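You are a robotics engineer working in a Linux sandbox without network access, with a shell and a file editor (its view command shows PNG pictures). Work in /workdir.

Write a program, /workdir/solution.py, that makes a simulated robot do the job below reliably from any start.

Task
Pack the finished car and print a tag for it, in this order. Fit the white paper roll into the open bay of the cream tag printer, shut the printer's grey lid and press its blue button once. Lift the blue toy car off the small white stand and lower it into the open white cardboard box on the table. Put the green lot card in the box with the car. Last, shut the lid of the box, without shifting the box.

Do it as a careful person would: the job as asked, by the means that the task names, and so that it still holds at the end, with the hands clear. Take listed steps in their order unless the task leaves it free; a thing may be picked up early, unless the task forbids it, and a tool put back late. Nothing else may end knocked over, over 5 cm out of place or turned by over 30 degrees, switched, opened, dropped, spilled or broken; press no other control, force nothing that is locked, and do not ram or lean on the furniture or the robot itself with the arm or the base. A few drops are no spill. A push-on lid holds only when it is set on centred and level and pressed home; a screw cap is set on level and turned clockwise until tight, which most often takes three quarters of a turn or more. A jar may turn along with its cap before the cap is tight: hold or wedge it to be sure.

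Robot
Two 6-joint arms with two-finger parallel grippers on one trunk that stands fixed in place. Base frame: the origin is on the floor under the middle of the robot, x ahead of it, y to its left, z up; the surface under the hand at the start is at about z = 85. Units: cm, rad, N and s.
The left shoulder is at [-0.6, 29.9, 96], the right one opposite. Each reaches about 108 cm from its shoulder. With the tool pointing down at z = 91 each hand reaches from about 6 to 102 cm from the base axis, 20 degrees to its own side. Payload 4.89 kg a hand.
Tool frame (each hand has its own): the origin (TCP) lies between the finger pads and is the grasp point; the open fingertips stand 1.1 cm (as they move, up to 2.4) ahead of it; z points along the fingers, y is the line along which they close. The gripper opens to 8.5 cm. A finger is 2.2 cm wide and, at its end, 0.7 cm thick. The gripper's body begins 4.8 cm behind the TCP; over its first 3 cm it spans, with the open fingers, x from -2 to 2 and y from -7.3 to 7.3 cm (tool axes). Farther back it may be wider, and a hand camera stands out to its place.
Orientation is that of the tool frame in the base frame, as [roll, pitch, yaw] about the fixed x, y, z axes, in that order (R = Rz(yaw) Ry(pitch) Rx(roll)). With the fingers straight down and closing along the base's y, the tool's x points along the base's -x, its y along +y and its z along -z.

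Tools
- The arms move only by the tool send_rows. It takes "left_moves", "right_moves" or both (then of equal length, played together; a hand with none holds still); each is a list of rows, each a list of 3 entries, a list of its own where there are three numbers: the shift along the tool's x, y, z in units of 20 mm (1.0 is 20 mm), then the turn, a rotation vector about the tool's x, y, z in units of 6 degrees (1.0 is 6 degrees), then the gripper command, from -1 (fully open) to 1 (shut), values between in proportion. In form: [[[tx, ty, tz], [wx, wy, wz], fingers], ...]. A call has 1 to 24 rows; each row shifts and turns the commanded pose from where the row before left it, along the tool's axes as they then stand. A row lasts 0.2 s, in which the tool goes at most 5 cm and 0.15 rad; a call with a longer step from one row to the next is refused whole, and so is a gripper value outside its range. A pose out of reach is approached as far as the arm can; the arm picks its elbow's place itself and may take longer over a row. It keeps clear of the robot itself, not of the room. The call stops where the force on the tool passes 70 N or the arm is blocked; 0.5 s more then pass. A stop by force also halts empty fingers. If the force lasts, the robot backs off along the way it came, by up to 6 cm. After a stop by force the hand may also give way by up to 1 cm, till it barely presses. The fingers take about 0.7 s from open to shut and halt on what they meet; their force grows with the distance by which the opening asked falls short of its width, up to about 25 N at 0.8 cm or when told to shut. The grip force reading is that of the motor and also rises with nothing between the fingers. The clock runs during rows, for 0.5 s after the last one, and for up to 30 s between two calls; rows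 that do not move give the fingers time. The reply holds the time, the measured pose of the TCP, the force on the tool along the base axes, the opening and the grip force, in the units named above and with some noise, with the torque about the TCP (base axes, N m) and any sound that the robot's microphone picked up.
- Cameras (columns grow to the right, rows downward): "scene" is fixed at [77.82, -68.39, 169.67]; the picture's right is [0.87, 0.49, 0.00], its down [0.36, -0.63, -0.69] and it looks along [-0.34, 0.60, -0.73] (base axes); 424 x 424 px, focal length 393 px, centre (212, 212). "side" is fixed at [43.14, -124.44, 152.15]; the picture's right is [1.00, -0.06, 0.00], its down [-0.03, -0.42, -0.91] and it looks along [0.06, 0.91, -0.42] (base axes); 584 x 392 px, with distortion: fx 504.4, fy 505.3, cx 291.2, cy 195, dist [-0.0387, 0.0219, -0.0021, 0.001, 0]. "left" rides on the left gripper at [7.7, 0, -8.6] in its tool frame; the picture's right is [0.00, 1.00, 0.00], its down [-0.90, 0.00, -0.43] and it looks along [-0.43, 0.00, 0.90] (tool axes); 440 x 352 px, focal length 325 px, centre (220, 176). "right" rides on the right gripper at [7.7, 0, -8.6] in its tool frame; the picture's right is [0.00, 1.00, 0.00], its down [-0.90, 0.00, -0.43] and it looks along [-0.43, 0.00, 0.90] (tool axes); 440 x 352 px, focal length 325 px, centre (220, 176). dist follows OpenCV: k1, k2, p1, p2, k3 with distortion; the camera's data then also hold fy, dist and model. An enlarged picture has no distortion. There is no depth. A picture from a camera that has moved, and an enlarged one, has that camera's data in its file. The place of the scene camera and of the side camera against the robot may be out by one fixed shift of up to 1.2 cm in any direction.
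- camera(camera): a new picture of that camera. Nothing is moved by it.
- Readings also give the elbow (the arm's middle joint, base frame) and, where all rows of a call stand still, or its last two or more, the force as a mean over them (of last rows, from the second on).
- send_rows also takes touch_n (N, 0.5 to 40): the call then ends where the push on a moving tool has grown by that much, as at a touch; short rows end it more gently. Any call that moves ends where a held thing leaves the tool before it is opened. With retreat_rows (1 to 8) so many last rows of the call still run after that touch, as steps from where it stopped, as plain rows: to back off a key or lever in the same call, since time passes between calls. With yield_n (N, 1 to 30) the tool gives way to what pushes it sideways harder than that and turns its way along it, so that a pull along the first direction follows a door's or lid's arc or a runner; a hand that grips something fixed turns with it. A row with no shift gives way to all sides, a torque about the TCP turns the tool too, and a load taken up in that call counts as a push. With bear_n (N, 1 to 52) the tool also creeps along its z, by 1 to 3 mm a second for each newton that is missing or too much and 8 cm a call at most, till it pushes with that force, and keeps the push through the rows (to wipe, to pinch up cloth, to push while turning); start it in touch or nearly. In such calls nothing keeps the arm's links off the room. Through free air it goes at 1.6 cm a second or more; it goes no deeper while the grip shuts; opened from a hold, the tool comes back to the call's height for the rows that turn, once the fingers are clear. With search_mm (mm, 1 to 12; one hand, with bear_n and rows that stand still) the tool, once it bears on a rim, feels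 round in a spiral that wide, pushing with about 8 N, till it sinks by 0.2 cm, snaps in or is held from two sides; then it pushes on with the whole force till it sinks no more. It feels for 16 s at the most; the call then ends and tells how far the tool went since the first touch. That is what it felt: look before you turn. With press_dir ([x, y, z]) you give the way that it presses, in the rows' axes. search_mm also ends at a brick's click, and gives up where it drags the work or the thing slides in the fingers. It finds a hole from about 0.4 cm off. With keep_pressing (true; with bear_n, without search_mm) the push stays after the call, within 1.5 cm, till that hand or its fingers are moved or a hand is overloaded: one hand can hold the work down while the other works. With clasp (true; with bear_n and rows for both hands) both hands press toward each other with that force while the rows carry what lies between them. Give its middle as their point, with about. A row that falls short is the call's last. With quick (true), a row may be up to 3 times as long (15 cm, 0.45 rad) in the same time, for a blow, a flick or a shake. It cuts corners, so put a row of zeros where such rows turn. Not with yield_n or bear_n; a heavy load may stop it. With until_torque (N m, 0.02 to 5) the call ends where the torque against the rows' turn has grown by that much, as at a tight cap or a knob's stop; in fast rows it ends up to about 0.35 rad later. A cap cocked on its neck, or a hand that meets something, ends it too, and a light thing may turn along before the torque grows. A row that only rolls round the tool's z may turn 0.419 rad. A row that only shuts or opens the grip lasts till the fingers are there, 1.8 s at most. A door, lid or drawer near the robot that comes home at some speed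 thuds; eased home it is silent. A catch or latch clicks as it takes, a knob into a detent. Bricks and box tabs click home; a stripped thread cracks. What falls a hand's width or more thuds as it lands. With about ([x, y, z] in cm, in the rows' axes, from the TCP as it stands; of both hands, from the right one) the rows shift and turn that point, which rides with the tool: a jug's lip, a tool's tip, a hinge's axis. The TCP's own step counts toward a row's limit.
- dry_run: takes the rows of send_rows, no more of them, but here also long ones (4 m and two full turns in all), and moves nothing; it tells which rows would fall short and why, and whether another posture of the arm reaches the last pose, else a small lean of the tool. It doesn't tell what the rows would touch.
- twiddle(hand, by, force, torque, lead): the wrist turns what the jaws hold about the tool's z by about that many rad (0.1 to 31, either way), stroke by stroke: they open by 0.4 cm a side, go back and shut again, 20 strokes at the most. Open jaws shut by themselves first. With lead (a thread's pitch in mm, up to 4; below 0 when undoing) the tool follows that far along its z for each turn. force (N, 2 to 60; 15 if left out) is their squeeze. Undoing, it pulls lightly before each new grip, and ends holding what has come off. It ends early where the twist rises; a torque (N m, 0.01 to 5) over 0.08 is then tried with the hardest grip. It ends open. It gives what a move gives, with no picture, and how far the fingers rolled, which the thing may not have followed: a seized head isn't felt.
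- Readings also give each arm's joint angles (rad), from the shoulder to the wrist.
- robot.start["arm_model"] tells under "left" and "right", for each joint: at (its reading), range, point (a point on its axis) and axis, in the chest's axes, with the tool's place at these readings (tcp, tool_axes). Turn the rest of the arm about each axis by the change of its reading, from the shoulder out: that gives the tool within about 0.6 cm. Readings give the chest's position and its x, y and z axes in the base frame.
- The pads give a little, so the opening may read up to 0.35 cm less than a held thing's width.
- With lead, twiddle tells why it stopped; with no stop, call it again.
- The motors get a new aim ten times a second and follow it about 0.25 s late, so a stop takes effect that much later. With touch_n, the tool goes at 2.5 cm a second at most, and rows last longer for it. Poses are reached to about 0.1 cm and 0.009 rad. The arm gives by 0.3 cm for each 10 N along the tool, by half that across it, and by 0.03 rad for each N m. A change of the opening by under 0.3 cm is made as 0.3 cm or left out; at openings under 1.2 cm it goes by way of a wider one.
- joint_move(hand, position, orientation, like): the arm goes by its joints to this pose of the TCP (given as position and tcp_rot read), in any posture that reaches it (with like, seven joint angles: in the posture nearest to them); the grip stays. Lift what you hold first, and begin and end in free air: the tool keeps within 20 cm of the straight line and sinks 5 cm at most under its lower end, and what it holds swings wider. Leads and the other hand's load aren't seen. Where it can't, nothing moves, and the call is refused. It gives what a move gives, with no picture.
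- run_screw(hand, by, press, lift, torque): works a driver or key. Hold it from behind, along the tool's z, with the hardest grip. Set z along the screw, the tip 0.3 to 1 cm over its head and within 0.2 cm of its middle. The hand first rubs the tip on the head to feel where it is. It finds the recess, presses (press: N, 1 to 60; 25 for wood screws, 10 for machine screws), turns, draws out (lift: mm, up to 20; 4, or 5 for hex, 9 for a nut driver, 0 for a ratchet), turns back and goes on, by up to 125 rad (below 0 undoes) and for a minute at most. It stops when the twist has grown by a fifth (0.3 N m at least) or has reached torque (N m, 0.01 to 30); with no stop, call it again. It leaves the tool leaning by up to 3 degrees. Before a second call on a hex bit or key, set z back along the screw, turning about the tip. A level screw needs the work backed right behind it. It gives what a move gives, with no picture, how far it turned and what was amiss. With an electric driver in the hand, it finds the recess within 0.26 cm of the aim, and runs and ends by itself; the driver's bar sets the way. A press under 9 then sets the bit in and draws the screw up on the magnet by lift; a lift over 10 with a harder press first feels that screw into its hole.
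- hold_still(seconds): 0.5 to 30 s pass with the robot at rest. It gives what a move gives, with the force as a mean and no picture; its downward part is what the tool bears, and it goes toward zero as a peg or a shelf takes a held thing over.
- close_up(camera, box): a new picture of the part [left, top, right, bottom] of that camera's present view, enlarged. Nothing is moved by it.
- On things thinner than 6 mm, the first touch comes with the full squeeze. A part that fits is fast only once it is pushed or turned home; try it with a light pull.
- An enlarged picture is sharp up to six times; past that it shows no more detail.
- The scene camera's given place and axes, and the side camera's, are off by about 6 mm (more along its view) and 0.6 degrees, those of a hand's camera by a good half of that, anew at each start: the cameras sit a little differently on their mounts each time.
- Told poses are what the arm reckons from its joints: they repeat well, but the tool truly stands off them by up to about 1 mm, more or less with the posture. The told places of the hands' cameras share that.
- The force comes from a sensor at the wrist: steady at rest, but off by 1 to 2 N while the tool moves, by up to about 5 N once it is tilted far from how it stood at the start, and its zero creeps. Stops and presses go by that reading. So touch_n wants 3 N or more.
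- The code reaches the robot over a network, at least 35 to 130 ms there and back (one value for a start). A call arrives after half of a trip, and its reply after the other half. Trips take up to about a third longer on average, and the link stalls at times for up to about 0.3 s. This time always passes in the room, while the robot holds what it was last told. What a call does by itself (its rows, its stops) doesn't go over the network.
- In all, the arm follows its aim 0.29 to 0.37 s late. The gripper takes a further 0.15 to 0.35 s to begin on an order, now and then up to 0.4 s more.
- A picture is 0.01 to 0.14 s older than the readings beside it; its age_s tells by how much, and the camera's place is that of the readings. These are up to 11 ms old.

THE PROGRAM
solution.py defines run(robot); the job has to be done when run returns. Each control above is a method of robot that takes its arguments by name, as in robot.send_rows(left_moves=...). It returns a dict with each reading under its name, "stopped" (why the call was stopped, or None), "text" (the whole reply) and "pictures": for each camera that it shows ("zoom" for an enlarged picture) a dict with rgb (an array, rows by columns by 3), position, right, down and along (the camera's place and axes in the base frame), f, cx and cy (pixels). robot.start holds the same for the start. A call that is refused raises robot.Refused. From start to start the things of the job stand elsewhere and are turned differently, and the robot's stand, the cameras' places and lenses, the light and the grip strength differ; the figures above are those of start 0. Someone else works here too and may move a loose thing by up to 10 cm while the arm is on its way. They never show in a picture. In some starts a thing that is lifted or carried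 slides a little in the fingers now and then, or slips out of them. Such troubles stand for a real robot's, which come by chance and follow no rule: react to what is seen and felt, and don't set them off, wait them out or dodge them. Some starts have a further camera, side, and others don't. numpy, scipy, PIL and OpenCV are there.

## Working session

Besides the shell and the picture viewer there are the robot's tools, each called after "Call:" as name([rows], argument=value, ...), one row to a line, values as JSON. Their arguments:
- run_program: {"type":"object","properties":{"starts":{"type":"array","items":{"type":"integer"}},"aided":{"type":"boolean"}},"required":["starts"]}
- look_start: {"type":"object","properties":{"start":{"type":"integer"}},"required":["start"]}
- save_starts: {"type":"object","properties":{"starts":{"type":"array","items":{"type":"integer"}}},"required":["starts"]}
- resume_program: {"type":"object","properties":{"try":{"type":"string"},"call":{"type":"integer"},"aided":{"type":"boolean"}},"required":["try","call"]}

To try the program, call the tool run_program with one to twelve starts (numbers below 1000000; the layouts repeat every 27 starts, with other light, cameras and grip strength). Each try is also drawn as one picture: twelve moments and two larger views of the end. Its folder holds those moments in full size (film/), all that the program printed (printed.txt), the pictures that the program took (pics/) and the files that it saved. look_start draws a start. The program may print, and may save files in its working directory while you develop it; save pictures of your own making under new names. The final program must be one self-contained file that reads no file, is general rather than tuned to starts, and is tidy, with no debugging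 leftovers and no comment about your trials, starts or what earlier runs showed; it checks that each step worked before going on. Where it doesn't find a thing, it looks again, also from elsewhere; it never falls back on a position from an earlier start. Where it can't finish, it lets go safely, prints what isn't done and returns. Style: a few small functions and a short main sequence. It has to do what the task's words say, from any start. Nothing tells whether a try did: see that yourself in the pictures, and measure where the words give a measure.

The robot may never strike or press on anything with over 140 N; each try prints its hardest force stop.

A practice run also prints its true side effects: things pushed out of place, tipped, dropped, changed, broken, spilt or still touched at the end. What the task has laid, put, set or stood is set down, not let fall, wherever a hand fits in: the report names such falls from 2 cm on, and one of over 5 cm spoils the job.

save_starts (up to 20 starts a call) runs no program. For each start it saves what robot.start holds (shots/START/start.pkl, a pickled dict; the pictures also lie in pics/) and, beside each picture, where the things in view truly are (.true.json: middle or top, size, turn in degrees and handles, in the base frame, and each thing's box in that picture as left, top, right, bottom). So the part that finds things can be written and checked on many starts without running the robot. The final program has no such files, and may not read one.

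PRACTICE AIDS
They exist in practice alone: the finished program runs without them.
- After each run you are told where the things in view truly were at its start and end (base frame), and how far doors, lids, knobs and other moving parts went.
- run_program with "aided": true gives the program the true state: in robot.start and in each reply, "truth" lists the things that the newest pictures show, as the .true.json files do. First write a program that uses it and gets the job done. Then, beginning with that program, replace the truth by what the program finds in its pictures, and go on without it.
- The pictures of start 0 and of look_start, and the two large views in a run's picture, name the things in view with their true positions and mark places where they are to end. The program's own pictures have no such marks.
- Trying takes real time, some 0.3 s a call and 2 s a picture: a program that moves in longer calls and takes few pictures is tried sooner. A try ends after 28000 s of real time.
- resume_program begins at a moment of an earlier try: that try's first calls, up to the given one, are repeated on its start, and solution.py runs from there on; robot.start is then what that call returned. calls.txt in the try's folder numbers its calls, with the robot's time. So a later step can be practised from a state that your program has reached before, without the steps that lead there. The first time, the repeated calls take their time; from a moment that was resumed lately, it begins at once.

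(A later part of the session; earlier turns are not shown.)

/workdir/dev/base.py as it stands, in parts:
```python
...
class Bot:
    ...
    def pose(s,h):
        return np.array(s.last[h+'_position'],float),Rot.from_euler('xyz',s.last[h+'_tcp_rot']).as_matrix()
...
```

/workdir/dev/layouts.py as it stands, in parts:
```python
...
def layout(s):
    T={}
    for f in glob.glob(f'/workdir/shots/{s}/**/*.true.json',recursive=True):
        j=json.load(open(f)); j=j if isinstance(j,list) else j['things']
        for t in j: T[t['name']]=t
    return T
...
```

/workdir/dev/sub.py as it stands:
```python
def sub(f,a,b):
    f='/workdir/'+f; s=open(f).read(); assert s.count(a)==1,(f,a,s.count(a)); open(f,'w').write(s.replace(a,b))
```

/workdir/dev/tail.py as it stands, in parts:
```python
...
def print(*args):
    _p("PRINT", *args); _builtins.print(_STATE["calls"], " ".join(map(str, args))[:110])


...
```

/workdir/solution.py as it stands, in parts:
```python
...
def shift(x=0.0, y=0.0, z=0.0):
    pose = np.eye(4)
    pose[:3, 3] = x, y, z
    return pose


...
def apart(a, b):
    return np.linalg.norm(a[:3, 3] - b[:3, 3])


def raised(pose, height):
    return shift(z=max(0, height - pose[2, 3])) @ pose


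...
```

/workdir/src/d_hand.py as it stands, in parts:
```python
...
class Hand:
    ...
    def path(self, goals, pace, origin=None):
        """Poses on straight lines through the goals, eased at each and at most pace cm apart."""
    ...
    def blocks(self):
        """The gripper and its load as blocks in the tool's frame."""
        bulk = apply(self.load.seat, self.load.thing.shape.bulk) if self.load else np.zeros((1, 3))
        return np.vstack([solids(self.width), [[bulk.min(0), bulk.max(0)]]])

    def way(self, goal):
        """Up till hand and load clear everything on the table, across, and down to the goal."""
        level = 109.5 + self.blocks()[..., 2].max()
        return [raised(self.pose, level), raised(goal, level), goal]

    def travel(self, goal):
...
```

```bash
cd /workdir && cat src/a_geom.py src/b_vision.py src/c_things.py; cat dev/tail.py; cat dev/inj.sh
```

```text
from collections import namedtuple
from contextlib import suppress
from itertools import cycle

import cv2
import numpy as np
from scipy.spatial.transform import Rotation, Slerp

# Poses are 4x4 matrices in the base frame; lengths are in cm and angles in degrees.


def shift(x=0.0, y=0.0, z=0.0):
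    pose = np.eye(4)
    pose[:3, 3] = x, y, z
    return pose


def turn(axis, degrees):
    pose = np.eye(4)
    pose[:3, :3] = Rotation.from_euler(axis, degrees, degrees=True).as_matrix()
    return pose


def apply(pose, points):
    return np.asarray(points) @ pose[:3, :3].T + pose[:3, 3]


def heading(pose):
    return np.degrees(np.arctan2(pose[1, 0], pose[0, 0]))


def apart(a, b):
    return np.linalg.norm(a[:3, 3] - b[:3, 3])


def raised(pose, height):
    return shift(z=max(0, height - pose[2, 3])) @ pose


def grid(xs, ys, zs):
    return np.stack(np.meshgrid(xs, ys, zs), -1).reshape(-1, 3).astype(float)


def span(a, b):
    return np.linspace(a, b, int(abs(b - a) / 1.2) + 2)


def block(low, high):
    """Points that fill the space between two corners."""
    return grid(*map(span, low, high))


inv = np.linalg.inv
DOWN = turn("y", 180)
MOUNT = shift(7.7, 0, -8.6) @ turn("y", -25.5) @ turn("z", 90)
TABLE = 85.0


def line(*corners, step=0.7):
    """Points along a polyline, each with its direction."""
    pieces = []
    for a, b in zip(np.array(corners[:-1], float), np.array(corners[1:], float)):
        count = max(2, round(np.linalg.norm(b - a) / step))
        pieces += [(a + (b - a) * (k + 0.5) / count, b - a) for k in range(count)]
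    return np.array(pieces)


def rectangle(x0, x1, y0, y1, z, step=0.7, corner=0.0):
    """The four sides of a level rectangle, less its rounded corners."""
    return np.concatenate([line((x0 + corner, y, z), (x1 - corner, y, z), step=step) for y in (y0, y1)]
                          + [line((x, y0 + corner, z), (x, y1 - corner, z), step=step) for x in (x0, x1)])


def circle(x, y, z, radius, count=24):
    angles = np.arange(count) * 2 * np.pi / count
    return np.array([((x + radius * c, y + radius * s, z), (-s, c, 0)) for c, s in zip(np.cos(angles), np.sin(angles))])


def placed(pose, outline):
    return np.stack([apply(pose, outline[:, 0]), outline[:, 1] @ pose[:3, :3].T], 1)


class View:
    """A picture with its camera's pose, its white-balanced colours and its edges."""

    def __init__(self, picture, pose):
        self.pose, self.f = pose, picture["f"]
        self.centre = np.array([picture["cx"], picture["cy"]]) - 0.5
        rgb = cv2.GaussianBlur(picture["rgb"].astype(np.float32), (0, 0), 0.9)
        level = rgb.min(2)
        white = np.median(rgb[level >= np.percentile(level, 75)], 0)
        self.rgb = rgb / white
        v, u = np.indices(level.shape)
        self.hidden = (v > 225) & (abs(u - self.centre[0]) > 100)
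        self.fields = {0: self.trace_edges()}

    def trace_edges(self):
        """Thin edges, each as a vector at twice the angle of its direction."""
        soft = np.sqrt(self.rgb)
        dx, dy = cv2.Sobel(soft, -1, 1, 0) / 8, cv2.Sobel(soft, -1, 0, 1) / 8
        field = np.dstack([(dy * dy - dx * dx).sum(2), -2 * (dx * dy).sum(2)])
        power = np.linalg.norm(field, axis=2) + 1e-12
        strength = np.sqrt(power)
        across = 0.5 * np.arctan2(-field[..., 1], -field[..., 0])
        v, u = np.indices(strength.shape, np.float32)
        sides = [cv2.remap(strength, u + s * np.cos(across), v + s * np.sin(across), cv2.INTER_LINEAR) for s in (1, -1)]
        grain = np.percentile(strength, 30)
        weight = np.clip((strength - 2 * grain - 0.002) / 0.012, 0, 1) * (strength >= np.maximum(*sides))
        return field * (weight / power)[..., None].astype(np.float32)

    def edges(self, blur):
        if blur not in self.fields:
            self.fields[blur] = cv2.GaussianBlur(self.fields[0], (0, 0), blur) * (2.5 * blur)
            self.fields[blur][self.hidden] = np.nan
        return self.fields[blur]

    def pixels(self, points):
        local = apply(inv(self.pose), points)
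        return local[..., :2] / np.maximum(local[..., 2:], 1e-3) * self.f + self.centre

    def hide(self, points):
        """Leaves out what a solid with these corners covers in the picture."""
        if apply(inv(self.pose), points)[:, 2].min() > 1:
            hull = cv2.convexHull(self.pixels(points).astype(np.int32))
            self.hidden |= cv2.fillConvexPoly(np.zeros(self.hidden.shape, np.uint8), hull, 1) > 0

    def shows(self, colour, points):
        """For each point: 1 where the picture has that colour, 0 where it hasn't, nan outside the picture."""
        u, v = np.moveaxis(np.round(self.pixels(points)).astype(int), -1, 0)
        inside = (u >= 0) & (v >= 0) & (u < self.rgb.shape[1]) & (v < self.rgb.shape[0])
        mask = np.where(self.hidden, np.nan, colour(*np.moveaxis(self.rgb, -1, 0)))
        return np.where(inside, mask[v * inside, u * inside], np.nan)

    def agreement(self, outline, poses, slack):
        """For each pose and outline point: 1 on a like edge, about 0 elsewhere, nan outside the picture."""
        local = (inv(self.pose) @ poses).astype(np.float32)
        points = local[:, :3, :3] @ outline[:, 0].T.astype(np.float32) + local[:, :3, 3:]
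        along = local[:, :3, :3] @ outline[:, 1].T.astype(np.float32)
        depth = np.maximum(points[:, 2], 1e-3)
        x, y = points[:, 0] / depth, points[:, 1] / depth
        dx, dy = along[:, 0] - x * along[:, 2], along[:, 1] - y * along[:, 2]
        blur = 2 ** int(np.clip(np.round(np.log2(slack * self.f / np.median(depth) + 1e-6)), 0, 4))
        u, v = x * np.float32(self.f) + np.float32(self.centre[0]), y * np.float32(self.f) + np.float32(self.centre[1])
        edge = cv2.remap(self.edges(blur), u, v, cv2.INTER_LINEAR, borderValue=(np.nan, np.nan))
        return np.clip((edge[..., 0] * (dx * dx - dy * dy) + edge[..., 1] * 2 * dx * dy) / (dx * dx + dy * dy + 1e-9), -0.2, 1)


def support(outline, poses, views, slack=0.0):
    """How much of the outline lies on edges, from 0 to 1, for each pose."""
    scores = []
    for start in range(0, len(poses), 4000):
        hits = np.hstack([view.agreement(outline, poses[start:start + 4000], slack) for view in views])
        seen = np.maximum(np.isfinite(hits).sum(1), 0.8 * len(outline))
        scores.append(np.nansum(hits, 1) / seen)
    return np.concatenate(scores)


def nudged(pose, steps):
    """The pose after each step of x, y, z and three turns in its own axes."""
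    moves = np.tile(np.eye(4), (len(steps), 1, 1))
    moves[:, :3, :3] = Rotation.from_rotvec(steps[:, 3:], degrees=True).as_matrix()
    moves[:, :3, 3] = steps[:, :3]
    return pose @ moves


def fit(outline, pose, spread, views):
    """Slides an outline onto the pictures' edges; gives its pose and its support."""
    random = np.random.default_rng(0)
    lever = np.radians(np.linalg.norm(outline[:, 0] - outline[:, 0].mean(0), axis=1).mean())
    mean, spread = np.zeros(6), np.array(spread, float)
    cover = np.diag(spread ** 2)
    slack = 0.5 * max(spread[:3].max(), spread[3:].max() * lever)
    for _ in range(16):
        steps = random.multivariate_normal(mean, cover, 250, method="eigh")
        best = steps[np.argsort(-support(outline, nudged(pose, steps), views, slack))[:30]]
        cover = 0.35 * cover + 0.65 * (best - mean).T @ (best - mean) / len(best)
        mean, slack = best.mean(0), slack * 0.72
    pose = nudged(pose, mean[None])
    return pose[0], support(outline, pose, views)[0]


def mirrored(outline):
    """The outline together with its mirror image in y."""
    return np.concatenate([outline, outline * (1, -1, 1)])


OPEN_PADS = mirrored(np.concatenate([
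    line((-1.06, 4.25, -1.6), (-1.06, 4.25, 0.5), step=0.2),
    line((-0.6, 4.25, 1.08), (0.6, 4.25, 1.08), step=0.12),
    line((1.0, 4.3, 0.89), (1.0, 4.87, 0.89), step=0.06),
    line((1.1, 4.92, -2.63), (1.1, 4.92, 0.5), step=0.2),
    line((1.1, 4.4, -2.63), (1.1, 4.4, 0.5), step=0.3),
    line((1.1, 4.4, -2.63), (1.1, 4.92, -2.63), step=0.07)]))


def mount_error(pictures):
    """How a hand's camera truly sits on its mount, from where it sees its own open pads."""
    views = [View(picture, np.eye(4)) for picture in pictures]
    for view in views:
        view.hidden[:] = False
    pads = placed(inv(MOUNT), OPEN_PADS)
    tries = [fit(pads, shift(z=depth), (0.3, 0.3, 0.4, 0, 0, 0.3), views) for depth in (-0.8, 0, 0.8)]
    error, quality = max(tries, key=lambda found: found[1])
    return inv(error) if quality > 0.4 else np.eye(4)


def blue(r, g, b):
    return (b > 1.5 * r + 0.03) & (b > 1.1 * g)


def yellow(r, g, b):
    return (g > 1.4 * b + 0.05) & (r > g) & (r < 1.5 * g)


def orange(r, g, b):
    return (r > 1.5 * g + 0.05) & (g > 1.1 * b)


def green(r, g, b):
    return (g > 1.05 * r) & (g > b) & (g > 0.525 * (r + b)) & (r > 0.2) & (r > 0.7 * g)


def cardboard(r, g, b):
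    return (g > 0.15) & (b > 0.84 * r) & (b < (1.09 - 0.125 * g) * r) & (abs(g - r) < 0.06 * r)


def dark(r, g, b):
    return (r < 0.45) & (g < 0.45) & (b < 0.45)


def pale(r, g, b):
    return (r > 0.55) & (g > 0.55) & (b > 0.5)


def paper(r, g, b):
    return (g > 0.97) & (r > 1.035 * b) & (abs(r - g) < 0.04)


# A shape's patch has its colour, and so has its origin, which lies at one of its heights. It looks the same after a
# turn by its period. Step and spread set the search for it, and least is the support that it needs. The origins: on the
# roll's top face or in its middle, on the printer's button, the car's roof, the card's middle and the box's hinge.
Shape = namedtuple("Shape", "outline colour patch heights period step spread least bulk")
ROLL = Shape(np.concatenate([circle(0, 0, 0, 2.9, 36), circle(0, 0, 0, 0.95, 16)]), dark, grid(0, 0, 0),
             (91.0, 92.7, 99.4), 0, 0.5, (0.4, 0.4, 0.1, 0, 0, 0), 0.47, block((-2.9, -2.9, -6), (2.9, 2.9, 0)))
LYING_ROLL = Shape(mirrored(np.concatenate([placed(turn("x", 90), circle(0, 0, 3, 2.9, 40)[3:18]), line((2.9, 0, 0), (2.9, 3, 0), step=0.45),
                                            line((-2.9, 0, 0), (-2.9, 3, 0), step=0.45)])), paper, grid((-1, 1), (-2, 0, 2), 2.7),
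                   (87.9,), 180, 0.6, (0.5, 0.5, 0.2, 0, 0, 4), 0.45, block((-2.9, -3, -2.9), (2.9, 3, 2.9)))
PRINTER = Shape(np.concatenate([
    circle(0, 0, 0, 0.97, 16), circle(4.05, -1.1, -0.5, 0.5, 8), circle(4.05, 8.0, -0.5, 0.5, 8),
    rectangle(-0.85, 0.95, 2.45, 8.0, -0.5, step=0.5), line((9, -0.15, -0.5), (2.75, -0.15, -0.5), (2.75, 7.05, -0.5), (9, 7.05, -0.5)),
    line((12, -1.95, -0.5), (-2.4, -1.95, -0.5), (-2.4, 8.85, -0.5), (12, 8.85, -0.5), step=1.0)]), blue, grid(0, 0, 0),
    (93.9,), 360, 0.5, (0.4, 0.4, 0.1, 0, 0, 3), 0.38, np.vstack([block((-2.4, -2, -8), (12.5, 9, -0.5)), block((11, -2, 0), (12.5, 9, 10))]))
CAR = Shape(np.concatenate([
    rectangle(-2.42, 2.42, -2.88, 2.88, 0, step=0.25, corner=1.0), circle(0.6, 0, 0.3, 0.45, 8),
    rectangle(-9.9, 6.3, -4.05, 4.05, -3.0, step=0.5, corner=2.0)]), yellow, grid((-1.5, 0, 1.5), (-1.8, 1.8), 0),
    (94.2, 91.4), 360, 0.7, (0.5, 0.5, 0.3, 0, 0, 4), 0.35, block((-10.1, -4.2, -6.2), (6.4, 4.2, 0)))
CARD = Shape(rectangle(-6.35, 6.35, -3.8, 3.8, 0, step=0.5), green, grid((-5, -2, 2, 5), (-2.6, 0, 2.6), 0),
             (85.1, 87.3, 89.5, 91.7, 93.9), 180, 1.0, (0.7, 0.7, 1.0, 3, 5, 4), 0.35, block((-6.4, -3.8, 0), (6.4, 3.8, 0)))
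FLAT_CARD = CARD._replace(heights=(85.1,), spread=(0.7, 0.7, 0, 0, 0, 4))
CARD_REST = CARD._replace(bulk=block((-3.7, -2.1, -6.5), (3.7, 2.1, -0.5)))
DRIVER = Shape(circle(0, 0, 0, 1.7, 24), orange, grid(0, 0, 0), (105.0,), 0, 0.5, (0.4, 0.4, 0, 0, 0, 0), 0.2, block((-2, -2, -18), (2, 2, 1.5)))
BOX_LID = np.concatenate([line((-9.75, 0, 0), (-9.75, -11.1, 0), (9.75, -11.1, 0), (9.75, 0, 0), step=1.0),
                          line((-9, -11.4, -1.7), (9, -11.4, -1.7), step=1.0)])


def open_box(lid):
    """The box with its lid at that angle."""
    swing = turn("x", -lid)
    outline = np.concatenate([rectangle(-9.7, 9.7, -11.1, -0.3, -0.25), placed(swing, BOX_LID)])
    patch = np.vstack([grid((-8, -3, 3, 8), (-9.7, -1.5), -1), grid((-8, 8), -5.6, -1), apply(swing, grid((-8, -3, 3, 8), (-3, -6, -9), 0))])
    cover = np.vstack([block((-9.8, -11.2, 0), (9.8, 0, 0)), block((-9, -11.1, -2), (9, -11.1, -1))])
    bulk = np.vstack([block((-9.8, -11.2, -8.6), (9.8, 0, 0)), apply(swing, cover)])
    return Shape(outline, cardboard, patch, (93.7,), 360, 1.5, (0.8, 0.8, 0, 0, 0, 4), 0.3, bulk)


def share(colour, points, views):
    """Of the points along the last axis but one, the share that the pictures show in that colour."""
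    votes = np.concatenate([view.shows(colour, points) for view in views], -1)
    return np.nansum(votes, -1) / np.maximum(np.isfinite(votes).sum(-1), 0.7 * points.shape[-2])


def tint(shape, poses, views):
    return share(shape.colour, shape.patch @ poses[:, :3, :3].transpose(0, 2, 1) + poses[:, None, :3, 3], views)


def find(shape, views, near=(62, 0), within=75):
    """The pose at which the pictures show the shape best, with its support."""
    span = np.arange(-within, within, shape.step)
    spots = grid(near[0] + span, near[1] + span, shape.heights)
    spots = spots[(np.hypot(*(spots[:, :2] - near[:2]).T) < within) & (share(shape.colour, spots[:, None], views) > 0.4)]
    poses = np.array([turn("z", yaw) for yaw in range(0, max(shape.period, 1), 9)], np.float32)[None].repeat(len(spots), 0)
    poses[..., :3, 3] = spots[:, None]
    poses = poses.reshape(-1, 4, 4)
    tints = tint(shape, poses, views)
    poses, tints = poses[tints > 0.4], tints[tints > 0.4]
    if not len(poses):
        return None, 0
    scores = tints ** 2 * support(shape.outline[::2], poses, views, 0.5 * shape.step)
    found = []
    for _ in range(6):
        start = poses[np.argmax(scores)].astype(float)
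        pose, quality = fit(shape.outline, start, shape.spread, views)
        found.append((pose, quality * min(1, 0.2 + tint(shape, pose[None], views)[0])))
        scores[(np.linalg.norm(poses[:, :3, 3] - start[:3, 3], axis=1) < 2) & (poses[:, :3, 0] @ start[:3, 0] > 0.95)] = -1
    return max(found, key=lambda result: result[1])


class Mishap(Exception):
    """A step went wrong in a way that a new try may put right."""


class Thing:
    """A thing on the table: the shapes that it may show and, while that is known, its pose."""

    def __init__(self, name, *shapes):
        self.name, self.shapes, self.shape, self.pose = name, shapes, shapes[0], None

    def search(self, views):
        for shape in self.shapes:
            pose, quality = find(shape, views)
            if self.pose is None and quality > shape.least:
                self.shape, self.pose = shape, pose

    def sight(self, *views):
        """Where the pictures show it, at or near its last place."""
        pose, quality = fit(self.shape.outline, self.pose, np.multiply(self.shape.spread, 0.7), views)
        elsewhere, better = find(self.shape, views, self.pose[:2, 3], 13)
        if better > max(quality + 0.1, self.shape.least):
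            return elsewhere
        if quality < 0.8 * self.shape.least:
            self.pose = None
            raise Mishap(f"the {self.name} is no longer in sight")
        return pose

    def check(self, *views):
        """Takes its pose anew from the pictures; tells how far it has moved."""
        before, self.pose = self.pose, self.sight(*views)
        return apart(before, self.pose)


# ---- development logging (not part of the final program) ----
import pickle as _pickle, traceback as _traceback, builtins as _builtins, sys as _sys, time as _time
np.set_printoptions(precision=2, suppress=True, linewidth=170)
_TRUTH, _PICS, _STATE, _HANDS = {}, [], {"calls": 0, "t": 0}, {}
_LOG = open("log.txt", "w")


def _p(*args):
    _builtins.print(f"[{_STATE['calls']}]", *args, file=_LOG, flush=True)


def print(*args):
    _p("PRINT", *args); _builtins.print(_STATE["calls"], " ".join(map(str, args))[:110])


def _true_pose(name):
    T = _TRUTH
    tp = lambda t, z=None, dy=0: shift(*t["centre"][:2], t["centre"][2] if z is None else z) @ turn("z", t.get("yaw", 0) + dy)
    try:
        if name == "roll": return shift(*T["tag roll"]["centre"]) @ shift(z=3)
        if name == "lying": return tp(T["tag roll"])
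        if name == "printer": return shift(*T["print button"]["centre"][:2], 93.9)
        if name == "car": return tp(T["toy car"], None, 90) @ shift(1.87, 0, 2.7)
        if name == "card": return tp(T["lot card"])
        if name == "box": return tp(T["toy box"], 93.7) @ shift(0, 5.6, 0)
        if name == "screwdriver": return shift(*T["cordless screwdriver"]["centre"][:2], 105)
    except KeyError:
        return None


def _name(shape):
    for n, S in ("roll", ROLL), ("lying", LYING_ROLL), ("printer", PRINTER), ("car", CAR), ("card", CARD), ("card", FLAT_CARD), ("card", CARD_REST), ("screwdriver", DRIVER):
        if shape is S: return n
    return "box"


def _log(tag, shape, pose, quality):
    n = _name(shape); P = _true_pose(n)
    if pose is None: return _p(f"{tag} {n}: none")
    e = "" if P is None else f"err {(inv(P) @ pose)[:3, 3]} {(heading(inv(P) @ pose) + shape.period / 2) % max(shape.period, 1e-6) - shape.period / 2:.1f}"
    _p(f"{tag} {n} q {quality:.2f} at {pose[:3, 3]} {heading(pose):.0f} {e}")


_find, _fit, _share, _sight, _reseat, _touch, _see, _attempt, _by_room = find, fit, share, Thing.sight, Hand.reseat, Hand.touch, Hand.see, attempt, by_room
_NAMES = {"roll": "tag roll", "car": "toy car", "card": "lot card"}
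_MIDDLE = {"roll": (0, 0, -3), "car": (-1.87, 0, -2.7), "card": (0, 0, 0)}


def find(shape, views, *a, **k):
    r = _find(shape, views, *a, **k)
    if _sys._getframe(1).f_code.co_name != "sight": _log("find", shape, *r)
    else: _STATE["found"] = r[1]
    return r


def fit(*a):
    r = _fit(*a)
    if _sys._getframe(1).f_code.co_name != "find": _STATE["fit"] = r[1]
    return r


def share(colour, points, views):
    r = _share(colour, points, views)
    if np.ndim(r) == 0: _p("share", colour.__name__, round(float(r), 3))
    return r


def by_room(options, room, enough=2.5):
    r = _by_room(options, room, enough)
    _p("room", len(r), "of", len(options), round(room(r[0]), 2) if r else None)
    return r


def _s(self, *views):
    try:
        pose = _sight(self, *views)
    except Mishap:
        _p("lost", self.name, _STATE["fit"], _STATE["found"]); raise
    _log(_sys._getframe(1).f_code.co_name + f" (other {_STATE['found']:.2f})", self.shape, pose, _STATE["fit"])
    return pose


def _r(self, outline, views):
    before = self.load.seat
    try:
        _reseat(self, outline, views)
    finally:
        D = self.load.seat @ inv(before); n = self.load.thing.name
        mid = apply(self.pose @ self.load.seat, _MIDDLE[n]); true = _TRUTH.get(_NAMES[n], {})
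        _p(f"reseat {n} q {_STATE['fit']:.2f} by {D[:3, 3]} pivot {np.degrees(np.arctan2(D[0, 2], D[0, 0])):.1f} middle err {(mid - true.get('centre', mid)) @ self.pose[:3, :3]} tilt {np.degrees(np.arccos(abs((self.pose @ self.load.seat)[2, 2]))):.0f} true {true.get('tilt')}")


def _t(self, goal, force):
    r = _touch(self, goal, force); _p("touch short", round(r, 2)); return r


def _v(self, *a, **k):
    v = _see(self, *a, **k)
    _PICS[-1].update(pose=v.pose, hidden=np.packbits(v.hidden), hand_pose=self.pose, seat=self.load and self.load.seat, other=(self.other.pose, self.other.width, self.other.load and self.other.load.seat))
    return v


_lib = look_into_box


def look_into_box(bench, *a):
    v = _lib(bench, *a); _log(f"BOXMEAN{len(a)} lid {bench.lid} true {_TRUTH.get('box lid', {}).get('now')}", bench.box.shape, bench.box.pose, 0); return v


def attempt(robot, bench, act, *a):
    _p("==", act.__name__, "t", _STATE["t"], "cpu", round(_time.process_time(), 1)); _HANDS.update(left=bench.left, right=bench.right)
    return _attempt(robot, bench, act, *a)


Thing.sight, Hand.reseat, Hand.touch, Hand.see = _s, _r, _t, _v


class _Spy:
    def __init__(self, robot):
        self.robot, self.start, self.Refused, self.shown, self.seats = robot, robot.start, robot.Refused, {}, {}
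        self.take(robot.start, "start")

    def take(self, reply, what):
        truth = reply.get("truth") or []
        _STATE["t"] = reply.get("t", _STATE["t"])
        held = {_NAMES[h.load.thing.name]: h for h in _HANDS.values() if h.load}
        for t in truth if isinstance(truth, list) else truth["things"]:
            if t.get("centre", t.get("top"))[1] > 70: continue
            _TRUTH[t["name"]] = t
            if t["name"] in ("car roof", "parts tray") or any(w in t["name"] for w in ("wheel", "screw ", " screw", "cord")) and "driver" not in t["name"]: continue
            if t["name"] in held:
                s = held[t["name"]].side
                if s + "_position" in reply:
                    local = (np.array(t["centre"]) - reply[s + "_position"]) @ Rotation.from_euler("xyz", reply[s + "_tcp_rot"]).as_matrix()
                    old = self.seats.get((t["name"], s))
                    if old is None or abs(local - old).max() > 0.2:
                        self.seats[t["name"], s] = local
                        _p(f"t={reply.get('t')} SEAT {t['name']} {s} {local} z {t['centre'][2]} tilt {t.get('tilt')} w {reply[s + '_gripper_width']}", "" if old is None else "SLID")
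                continue
            for s in ("left", "right"): self.seats.pop((t["name"], s), None)
            key = [*t.get("centre", t.get("top")), t.get("tilt", 0) / 10, t.get("now", 0) / 6 if "lid" in t["name"] else 0]
            old = self.shown.setdefault(t["name"], key)
            if max(abs(a - b) for a, b in zip(key, old)) > (0.05 if t["name"] == "toy box" else 0.25):
                self.shown[t["name"]] = key
                _p(f"t={reply.get('t')} TRUTH {t['name']} {key[:3]} by {np.linalg.norm(np.subtract(key[:3], old[:3])):.1f} yaw {t.get('yaw')} tilt {t.get('tilt')} now {t.get('now')}")
        text = reply.get("text", "")
        heard = [l for l in text.split("\n") if l.startswith("heard")]
        if reply.get("stopped") or heard:
            _p(f"t={reply.get('t')} {what} stopped={(reply.get('stopped') or '').replace('the force on the tool changed by as much as was asked', 'TOUCH').split('; the commanded')[0][:170]} {heard} w={reply.get('left_gripper_width')},{reply.get('right_gripper_width')}")
        if what == "dry_run" and "every row is in reach" not in text: _p("DRY", text.replace("\n", " | ")[:300])
        if what == "send_rows" and "short" in text: _p("SHORT", [l for l in text.split("\n") if "short" in l])
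        for name, pic in (reply.get("pictures") or {}).items():
            _PICS.append(dict(call=_STATE["calls"], hand=name, pic=pic, truth=dict(_TRUTH)))
        return reply

    def __getattr__(self, name):
        def call(**args):
            _STATE["calls"] += 1
            return self.take(getattr(self.robot, name)(**args), name)
        return call


_run = run


def run(robot):
    try:
        _run(_Spy(robot))
    except Exception:
        _p(_traceback.format_exc()[-900:]); _builtins.print('EXC', _STATE['calls'], _traceback.format_exc().strip().split('\n')[-1][:160])
    _p("end t", _STATE["t"])
    _pickle.dump(_PICS, open("pics.pkl", "wb"))


def _resumed(robot):
    pics = {s: robot.camera(camera=s)["pictures"][s] for s in ("left", "right")}
    robot.start = dict(robot.start, pictures=pics)
    return Bench(robot)
#!/bin/bash
cd /workdir; dev/build.sh >/dev/null; python3 - "$1" <<'P'
import sys
open('solution.py','a').write(open('dev/exp_inject.py').read().replace('__PLAN__',sys.argv[1]))
P
```

```bash
cd /workdir && cat dev/exp_inject.py; for f in runs/*/log.txt; do if grep -q "card slipped" $f; then echo "$f: $(grep -B3 -A2 'card slipped' $f | grep -v 'DRY\|room' | cut -c1-150 | tr '\n' '|') $(tail -2 $f | head -1 | cut -c1-60)"; fi; done 2>/dev/null | cut -c1-520
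```

```text
# ---- development only: drop things on purpose ----
import os as _os
_rng = np.random.default_rng(int.from_bytes(_os.urandom(4), "big"))
_PLAN = __PLAN__
_DONE = {}
_follow = Hand.follow


def _f(self, poses, **options):
    key = self.load and (self.load.thing.name + self.side[0].upper())
    if key in _PLAN:
        start = self.pose
        for k, pose in enumerate(poses):
            _DONE[key] = _DONE.get(key, 0) + apart(start, pose); start = pose
            if _DONE[key] > _PLAN[key]:
                _follow(self, poses[:k + 1], **options)
                del _PLAN[key]
                row = lambda w: [[0, 0, 0], [0, 0, 0], 1 - 2 * w / OPEN]
                self.robot.send_rows(**{self.side + "_moves": [row(self.width + 1.5)] * 5})
                self.note(self.robot.send_rows(**{self.side + "_moves": [row(0)]}))
                self.load = None
                raise Mishap(f"INJECTED drop {key} after {_DONE[key]:.0f} at {self.pose[:3, 3].round()}")
    return _follow(self, poses, **options)


Hand.follow = _f
runs/025_start22/log.txt: [253] t=503.0 SEAT lot card left [0.14 0.12 4.69] z 126.0 tilt 0 w 0.05 |[258] t=524.1 SEAT lot card left [ 1.71  1.09 36.99] z 85.0 tilt 180 w 0.0 SLID|[258] t=524.1 send_rows stopped=stopped in row 15 (left hand): the held thing left the tool ['heard: thud'] w=0.0,8.51|[258] PRINT Trouble: the card slipped out of the fingers|[259] t=526.1 TRUTH lot card [42.5, 47.9, 85.0] by 90.2 yaw 10.0 tilt 180 now None|[268] check (other 0.67) box q 0.67 at [37.16  7.47 93.7 ] 9 err [-0.06  0.06 -0. 
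runs/040_start20/log.txt: [386] t=738.6 TRUTH lot card [27.6, -24.6, 86.3] by 1.4 yaw -162.0 tilt 14 now None|[387] t=740.4 SEAT lot card right [-3.73  9.43  6.9 ] z 85.0 tilt 0 w 0.0 |[387] t=740.4 send_rows stopped=stopped in row 7 (right hand): the held thing left the tool [] w=8.53,0.0|[387] PRINT Trouble: the card slipped out of the fingers|[388] t=742.2 TRUTH lot card [27.2, -24.3, 85.0] by 1.4 yaw -161.0 tilt 0 now None|[400] check (other 0.71) box q 0.71 at [35.79 14.84 93.7 ] 86 err [-0.35 -0.   -0.  ] -0.
runs/044_start68/log.txt: [138] t=290.0 SEAT lot card right [0.11 0.03 4.98] z 102.3 tilt 21 w 0.04 |[142] t=297.9 SEAT lot card right [-13.25   3.87  61.43] z 57.5 tilt 65 w 0.0 SLID|[142] t=297.9 send_rows stopped=stopped in row 8 (right hand): the held thing left the tool ['heard: thud'] w=8.51,0.0|[142] PRINT Trouble: the card slipped out of the fingers|[143] t=302.2 TRUTH lot card [21.2, -4.0, 4.6] by 93.6 yaw 165.0 tilt 0 now None|[143] t=302.2 send_rows stopped= ['heard: thud'] w=8.51,0.0| [855] PRINT Not do
```

```bash
cd /workdir && cat dev/layouts.py; python3 - <<'P'
import sys; sys.path.insert(0,'dev')
from layouts import layout
for s in range(27):
    L=layout(s)
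    try:
        print(s, {k:(v.get('centre',v.get('top')), v.get('yaw')) for k,v in L.items() if k in ('toy box','lot card','tag roll')})
    except Exception as e: print(s, type(L), e)
P
```

```text
import json,glob
def layout(s):
    T={}
    for f in glob.glob(f'/workdir/shots/{s}/**/*.true.json',recursive=True):
        j=json.load(open(f)); j=j if isinstance(j,list) else j['things']
        for t in j: T[t['name']]=t
    return T
if __name__=='__main__':
    for s in range(27):
        T=layout(s); g=lambda n:T.get(n,{}).get('centre',[0,0])[:2]
        print(s,'roll',g('tag roll'),'box',g('toy box'),T['toy box']['yaw'],'car',g('toy car'),'card',g('lot card'),'drv',g('cordless screwdriver'))
0 {'tag roll': ([44.0, -15.0, 88.0], -42.0), 'toy box': ([36.6, 1.7, 89.3], -81.0), 'lot card': ([39.0, -37.0, 91.7], -90.0)}
1 {'tag roll': ([36.9, -9.1, 88.0], 146.0), 'toy box': ([37.0, 11.1, 89.3], -1.0), 'lot card': ([38.9, -37.0, 91.7], -90.0)}
2 {'tag roll': ([45.8, -23.6, 88.0], -66.0), 'toy box': ([41.8, -1.9, 89.3], 177.0), 'lot card': ([44.0, -42.0, 91.7], -90.0)}
3 {'tag roll': ([47.9, -18.2, 88.0], 16.0), 'toy box': ([38.6, 8.6, 89.3], -14.0), 'lot card': ([38.9, -32.0, 91.7], -90.0)}
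4 {'tag roll': ([46.9, -21.1, 88.0], 140.0), 'toy box': ([48.0, 3.7, 89.3], 171.0), 'lot card': ([39.0, -37.0, 91.7], -90.0)}
5 {'tag roll': ([49.1, -25.5, 88.0], -140.0), 'toy box': ([46.9, -5.5, 89.3], -87.0), 'lot card': ([43.9, -37.0, 91.7], -90.0)}
6 {'tag roll': ([50.1, -13.1, 88.0], 118.0), 'toy box': ([43.6, 7.7, 89.3], 110.0), 'lot card': ([44.0, -32.0, 91.7], -90.0)}
7 {'tag roll': ([40.2, -6.4, 88.0], -14.0), 'toy box': ([44.4, 10.7, 89.3], 92.0), 'lot card': ([39.0, -37.0, 91.7], -90.0)}
8 {'tag roll': ([38.3, -10.6, 88.0], -14.0), 'toy box': ([34.4, 14.5, 89.3], -89.0), 'lot card': ([38.9, -37.0, 91.7], -90.0)}
9 {'tag roll': ([49.7, -21.3, 88.0], 158.0), 'toy box': ([46.2, -1.7, 89.3], -89.0), 'lot card': ([43.9, -32.0, 91.7], -90.0)}
10 {'tag roll': ([41.0, -30.2, 88.0], -112.0), 'toy box': ([41.4, 2.6, 89.3], 1.0), 'lot card': ([43.9, -42.0, 91.7], -90.0)}
11 {'tag roll': ([42.8, -9.8, 88.0], -116.0), 'toy box': ([39.7, 12.4, 89.3], 125.0), 'lot card': ([39.0, -37.0, 91.7], -90.0)}
12 {'tag roll': ([46.4, -25.5, 88.0], -102.0), 'toy box': ([43.0, 2.2, 89.3], -65.0), 'lot card': ([44.0, -42.0, 91.7], -90.0)}
13 {'tag roll': ([44.2, -6.0, 88.0], 7.0), 'toy box': ([38.5, 21.0, 89.3], 127.0), 'lot card': ([39.0, -42.0, 91.7], -90.0)}
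14 {'tag roll': ([43.4, -4.2, 88.0], 14.0), 'toy box': ([36.5, 18.6, 89.3], -94.0), 'lot card': ([39.0, -32.0, 91.7], -90.0)}
15 {'tag roll': ([47.4, -8.5, 88.0], 156.0), 'toy box': ([46.4, 22.1, 89.3], -89.0), 'lot card': ([43.9, -32.0, 91.7], -90.0)}
16 {'tag roll': ([45.6, -26.8, 88.0], 129.0), 'toy box': ([38.9, 12.9, 89.3], -117.0), 'lot card': ([38.9, -37.0, 91.7], -90.0)}
17 {'tag roll': ([48.0, -8.7, 88.0], 62.0), 'toy box': ([43.7, 9.8, 89.3], -6.0), 'lot card': ([44.0, -37.0, 91.7], -90.0)}
18 {'tag roll': ([38.7, -23.2, 88.0], -171.0), 'toy box': ([43.5, 4.1, 89.3], 106.0), 'lot card': ([43.9, -37.0, 91.7], -90.0)}
19 {'tag roll': ([33.5, -13.9, 88.0], 159.0), 'toy box': ([39.7, 9.0, 89.3], 46.0), 'lot card': ([38.9, -37.0, 91.7], -90.0)}
20 {'tag roll': ([47.7, -19.6, 88.0], 33.0), 'toy box': ([41.3, 14.9, 89.3], 87.0), 'lot card': ([39.0, -32.0, 91.7], -90.0)}
21 {'tag roll': ([44.6, -15.9, 88.0], -38.0), 'toy box': ([39.5, 12.5, 89.3], 115.0), 'lot card': ([39.0, -42.0, 91.7], -90.0)}
22 {'tag roll': ([35.9, -18.5, 88.0], 50.0), 'toy box': ([38.1, 2.2, 89.3], 10.0), 'lot card': ([39.0, -42.0, 91.7], -90.0)}
23 {'tag roll': ([37.8, -28.0, 88.0], -61.0), 'toy box': ([41.7, 10.5, 89.3], -95.0), 'lot card': ([38.9, -37.0, 91.7], -90.0)}
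24 {'tag roll': ([39.4, -13.5, 88.0], 17.0), 'toy box': ([35.5, 2.8, 89.3], 71.0), 'lot card': ([39.0, -42.0, 91.7], -90.0)}
25 {'tag roll': ([42.5, -9.9, 88.0], -11.0), 'toy box': ([42.0, 28.8, 89.3], -80.0), 'lot card': ([38.9, -32.0, 91.7], -90.0)}
26 {'tag roll': ([35.3, -22.8, 88.0], -6.0), 'toy box': ([35.9, -3.3, 89.3], 111.0), 'lot card': ([39.0, -37.0, 91.7], -90.0)}
```

```bash
cd /workdir && python3 - <<'P'
import sys; sys.path.insert(0,'dev')
from sub import sub
sub('src/d_hand.py', '''        """Up till hand and load clear everything on the table, across, and down to the goal."""
        level = 109.5 + self.blocks()[..., 2].max()
        return [raised(self.pose, level), raised(goal, level), goal]
''', '''        """Up till all on the table is cleared, across, and down to the goal; a load keeps well inside the table's edge."""
        start, end = (raised(pose, 109.5 + self.blocks()[..., 2].max()) for pose in (self.pose, goal))
        inside = [shift(max(0, 41 - pose[0, 3])) @ pose for pose in (start, end) if self.load and apart(start, end) > 20]
        return [start, *inside, end, goal]
''')
P
dev/inj.sh '{"cardR": _rng.uniform(45,75)}'; tail -22 solution.py | head -5
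```

```text
_DONE = {}
_follow = Hand.follow


def _f(self, poses, **options):
```

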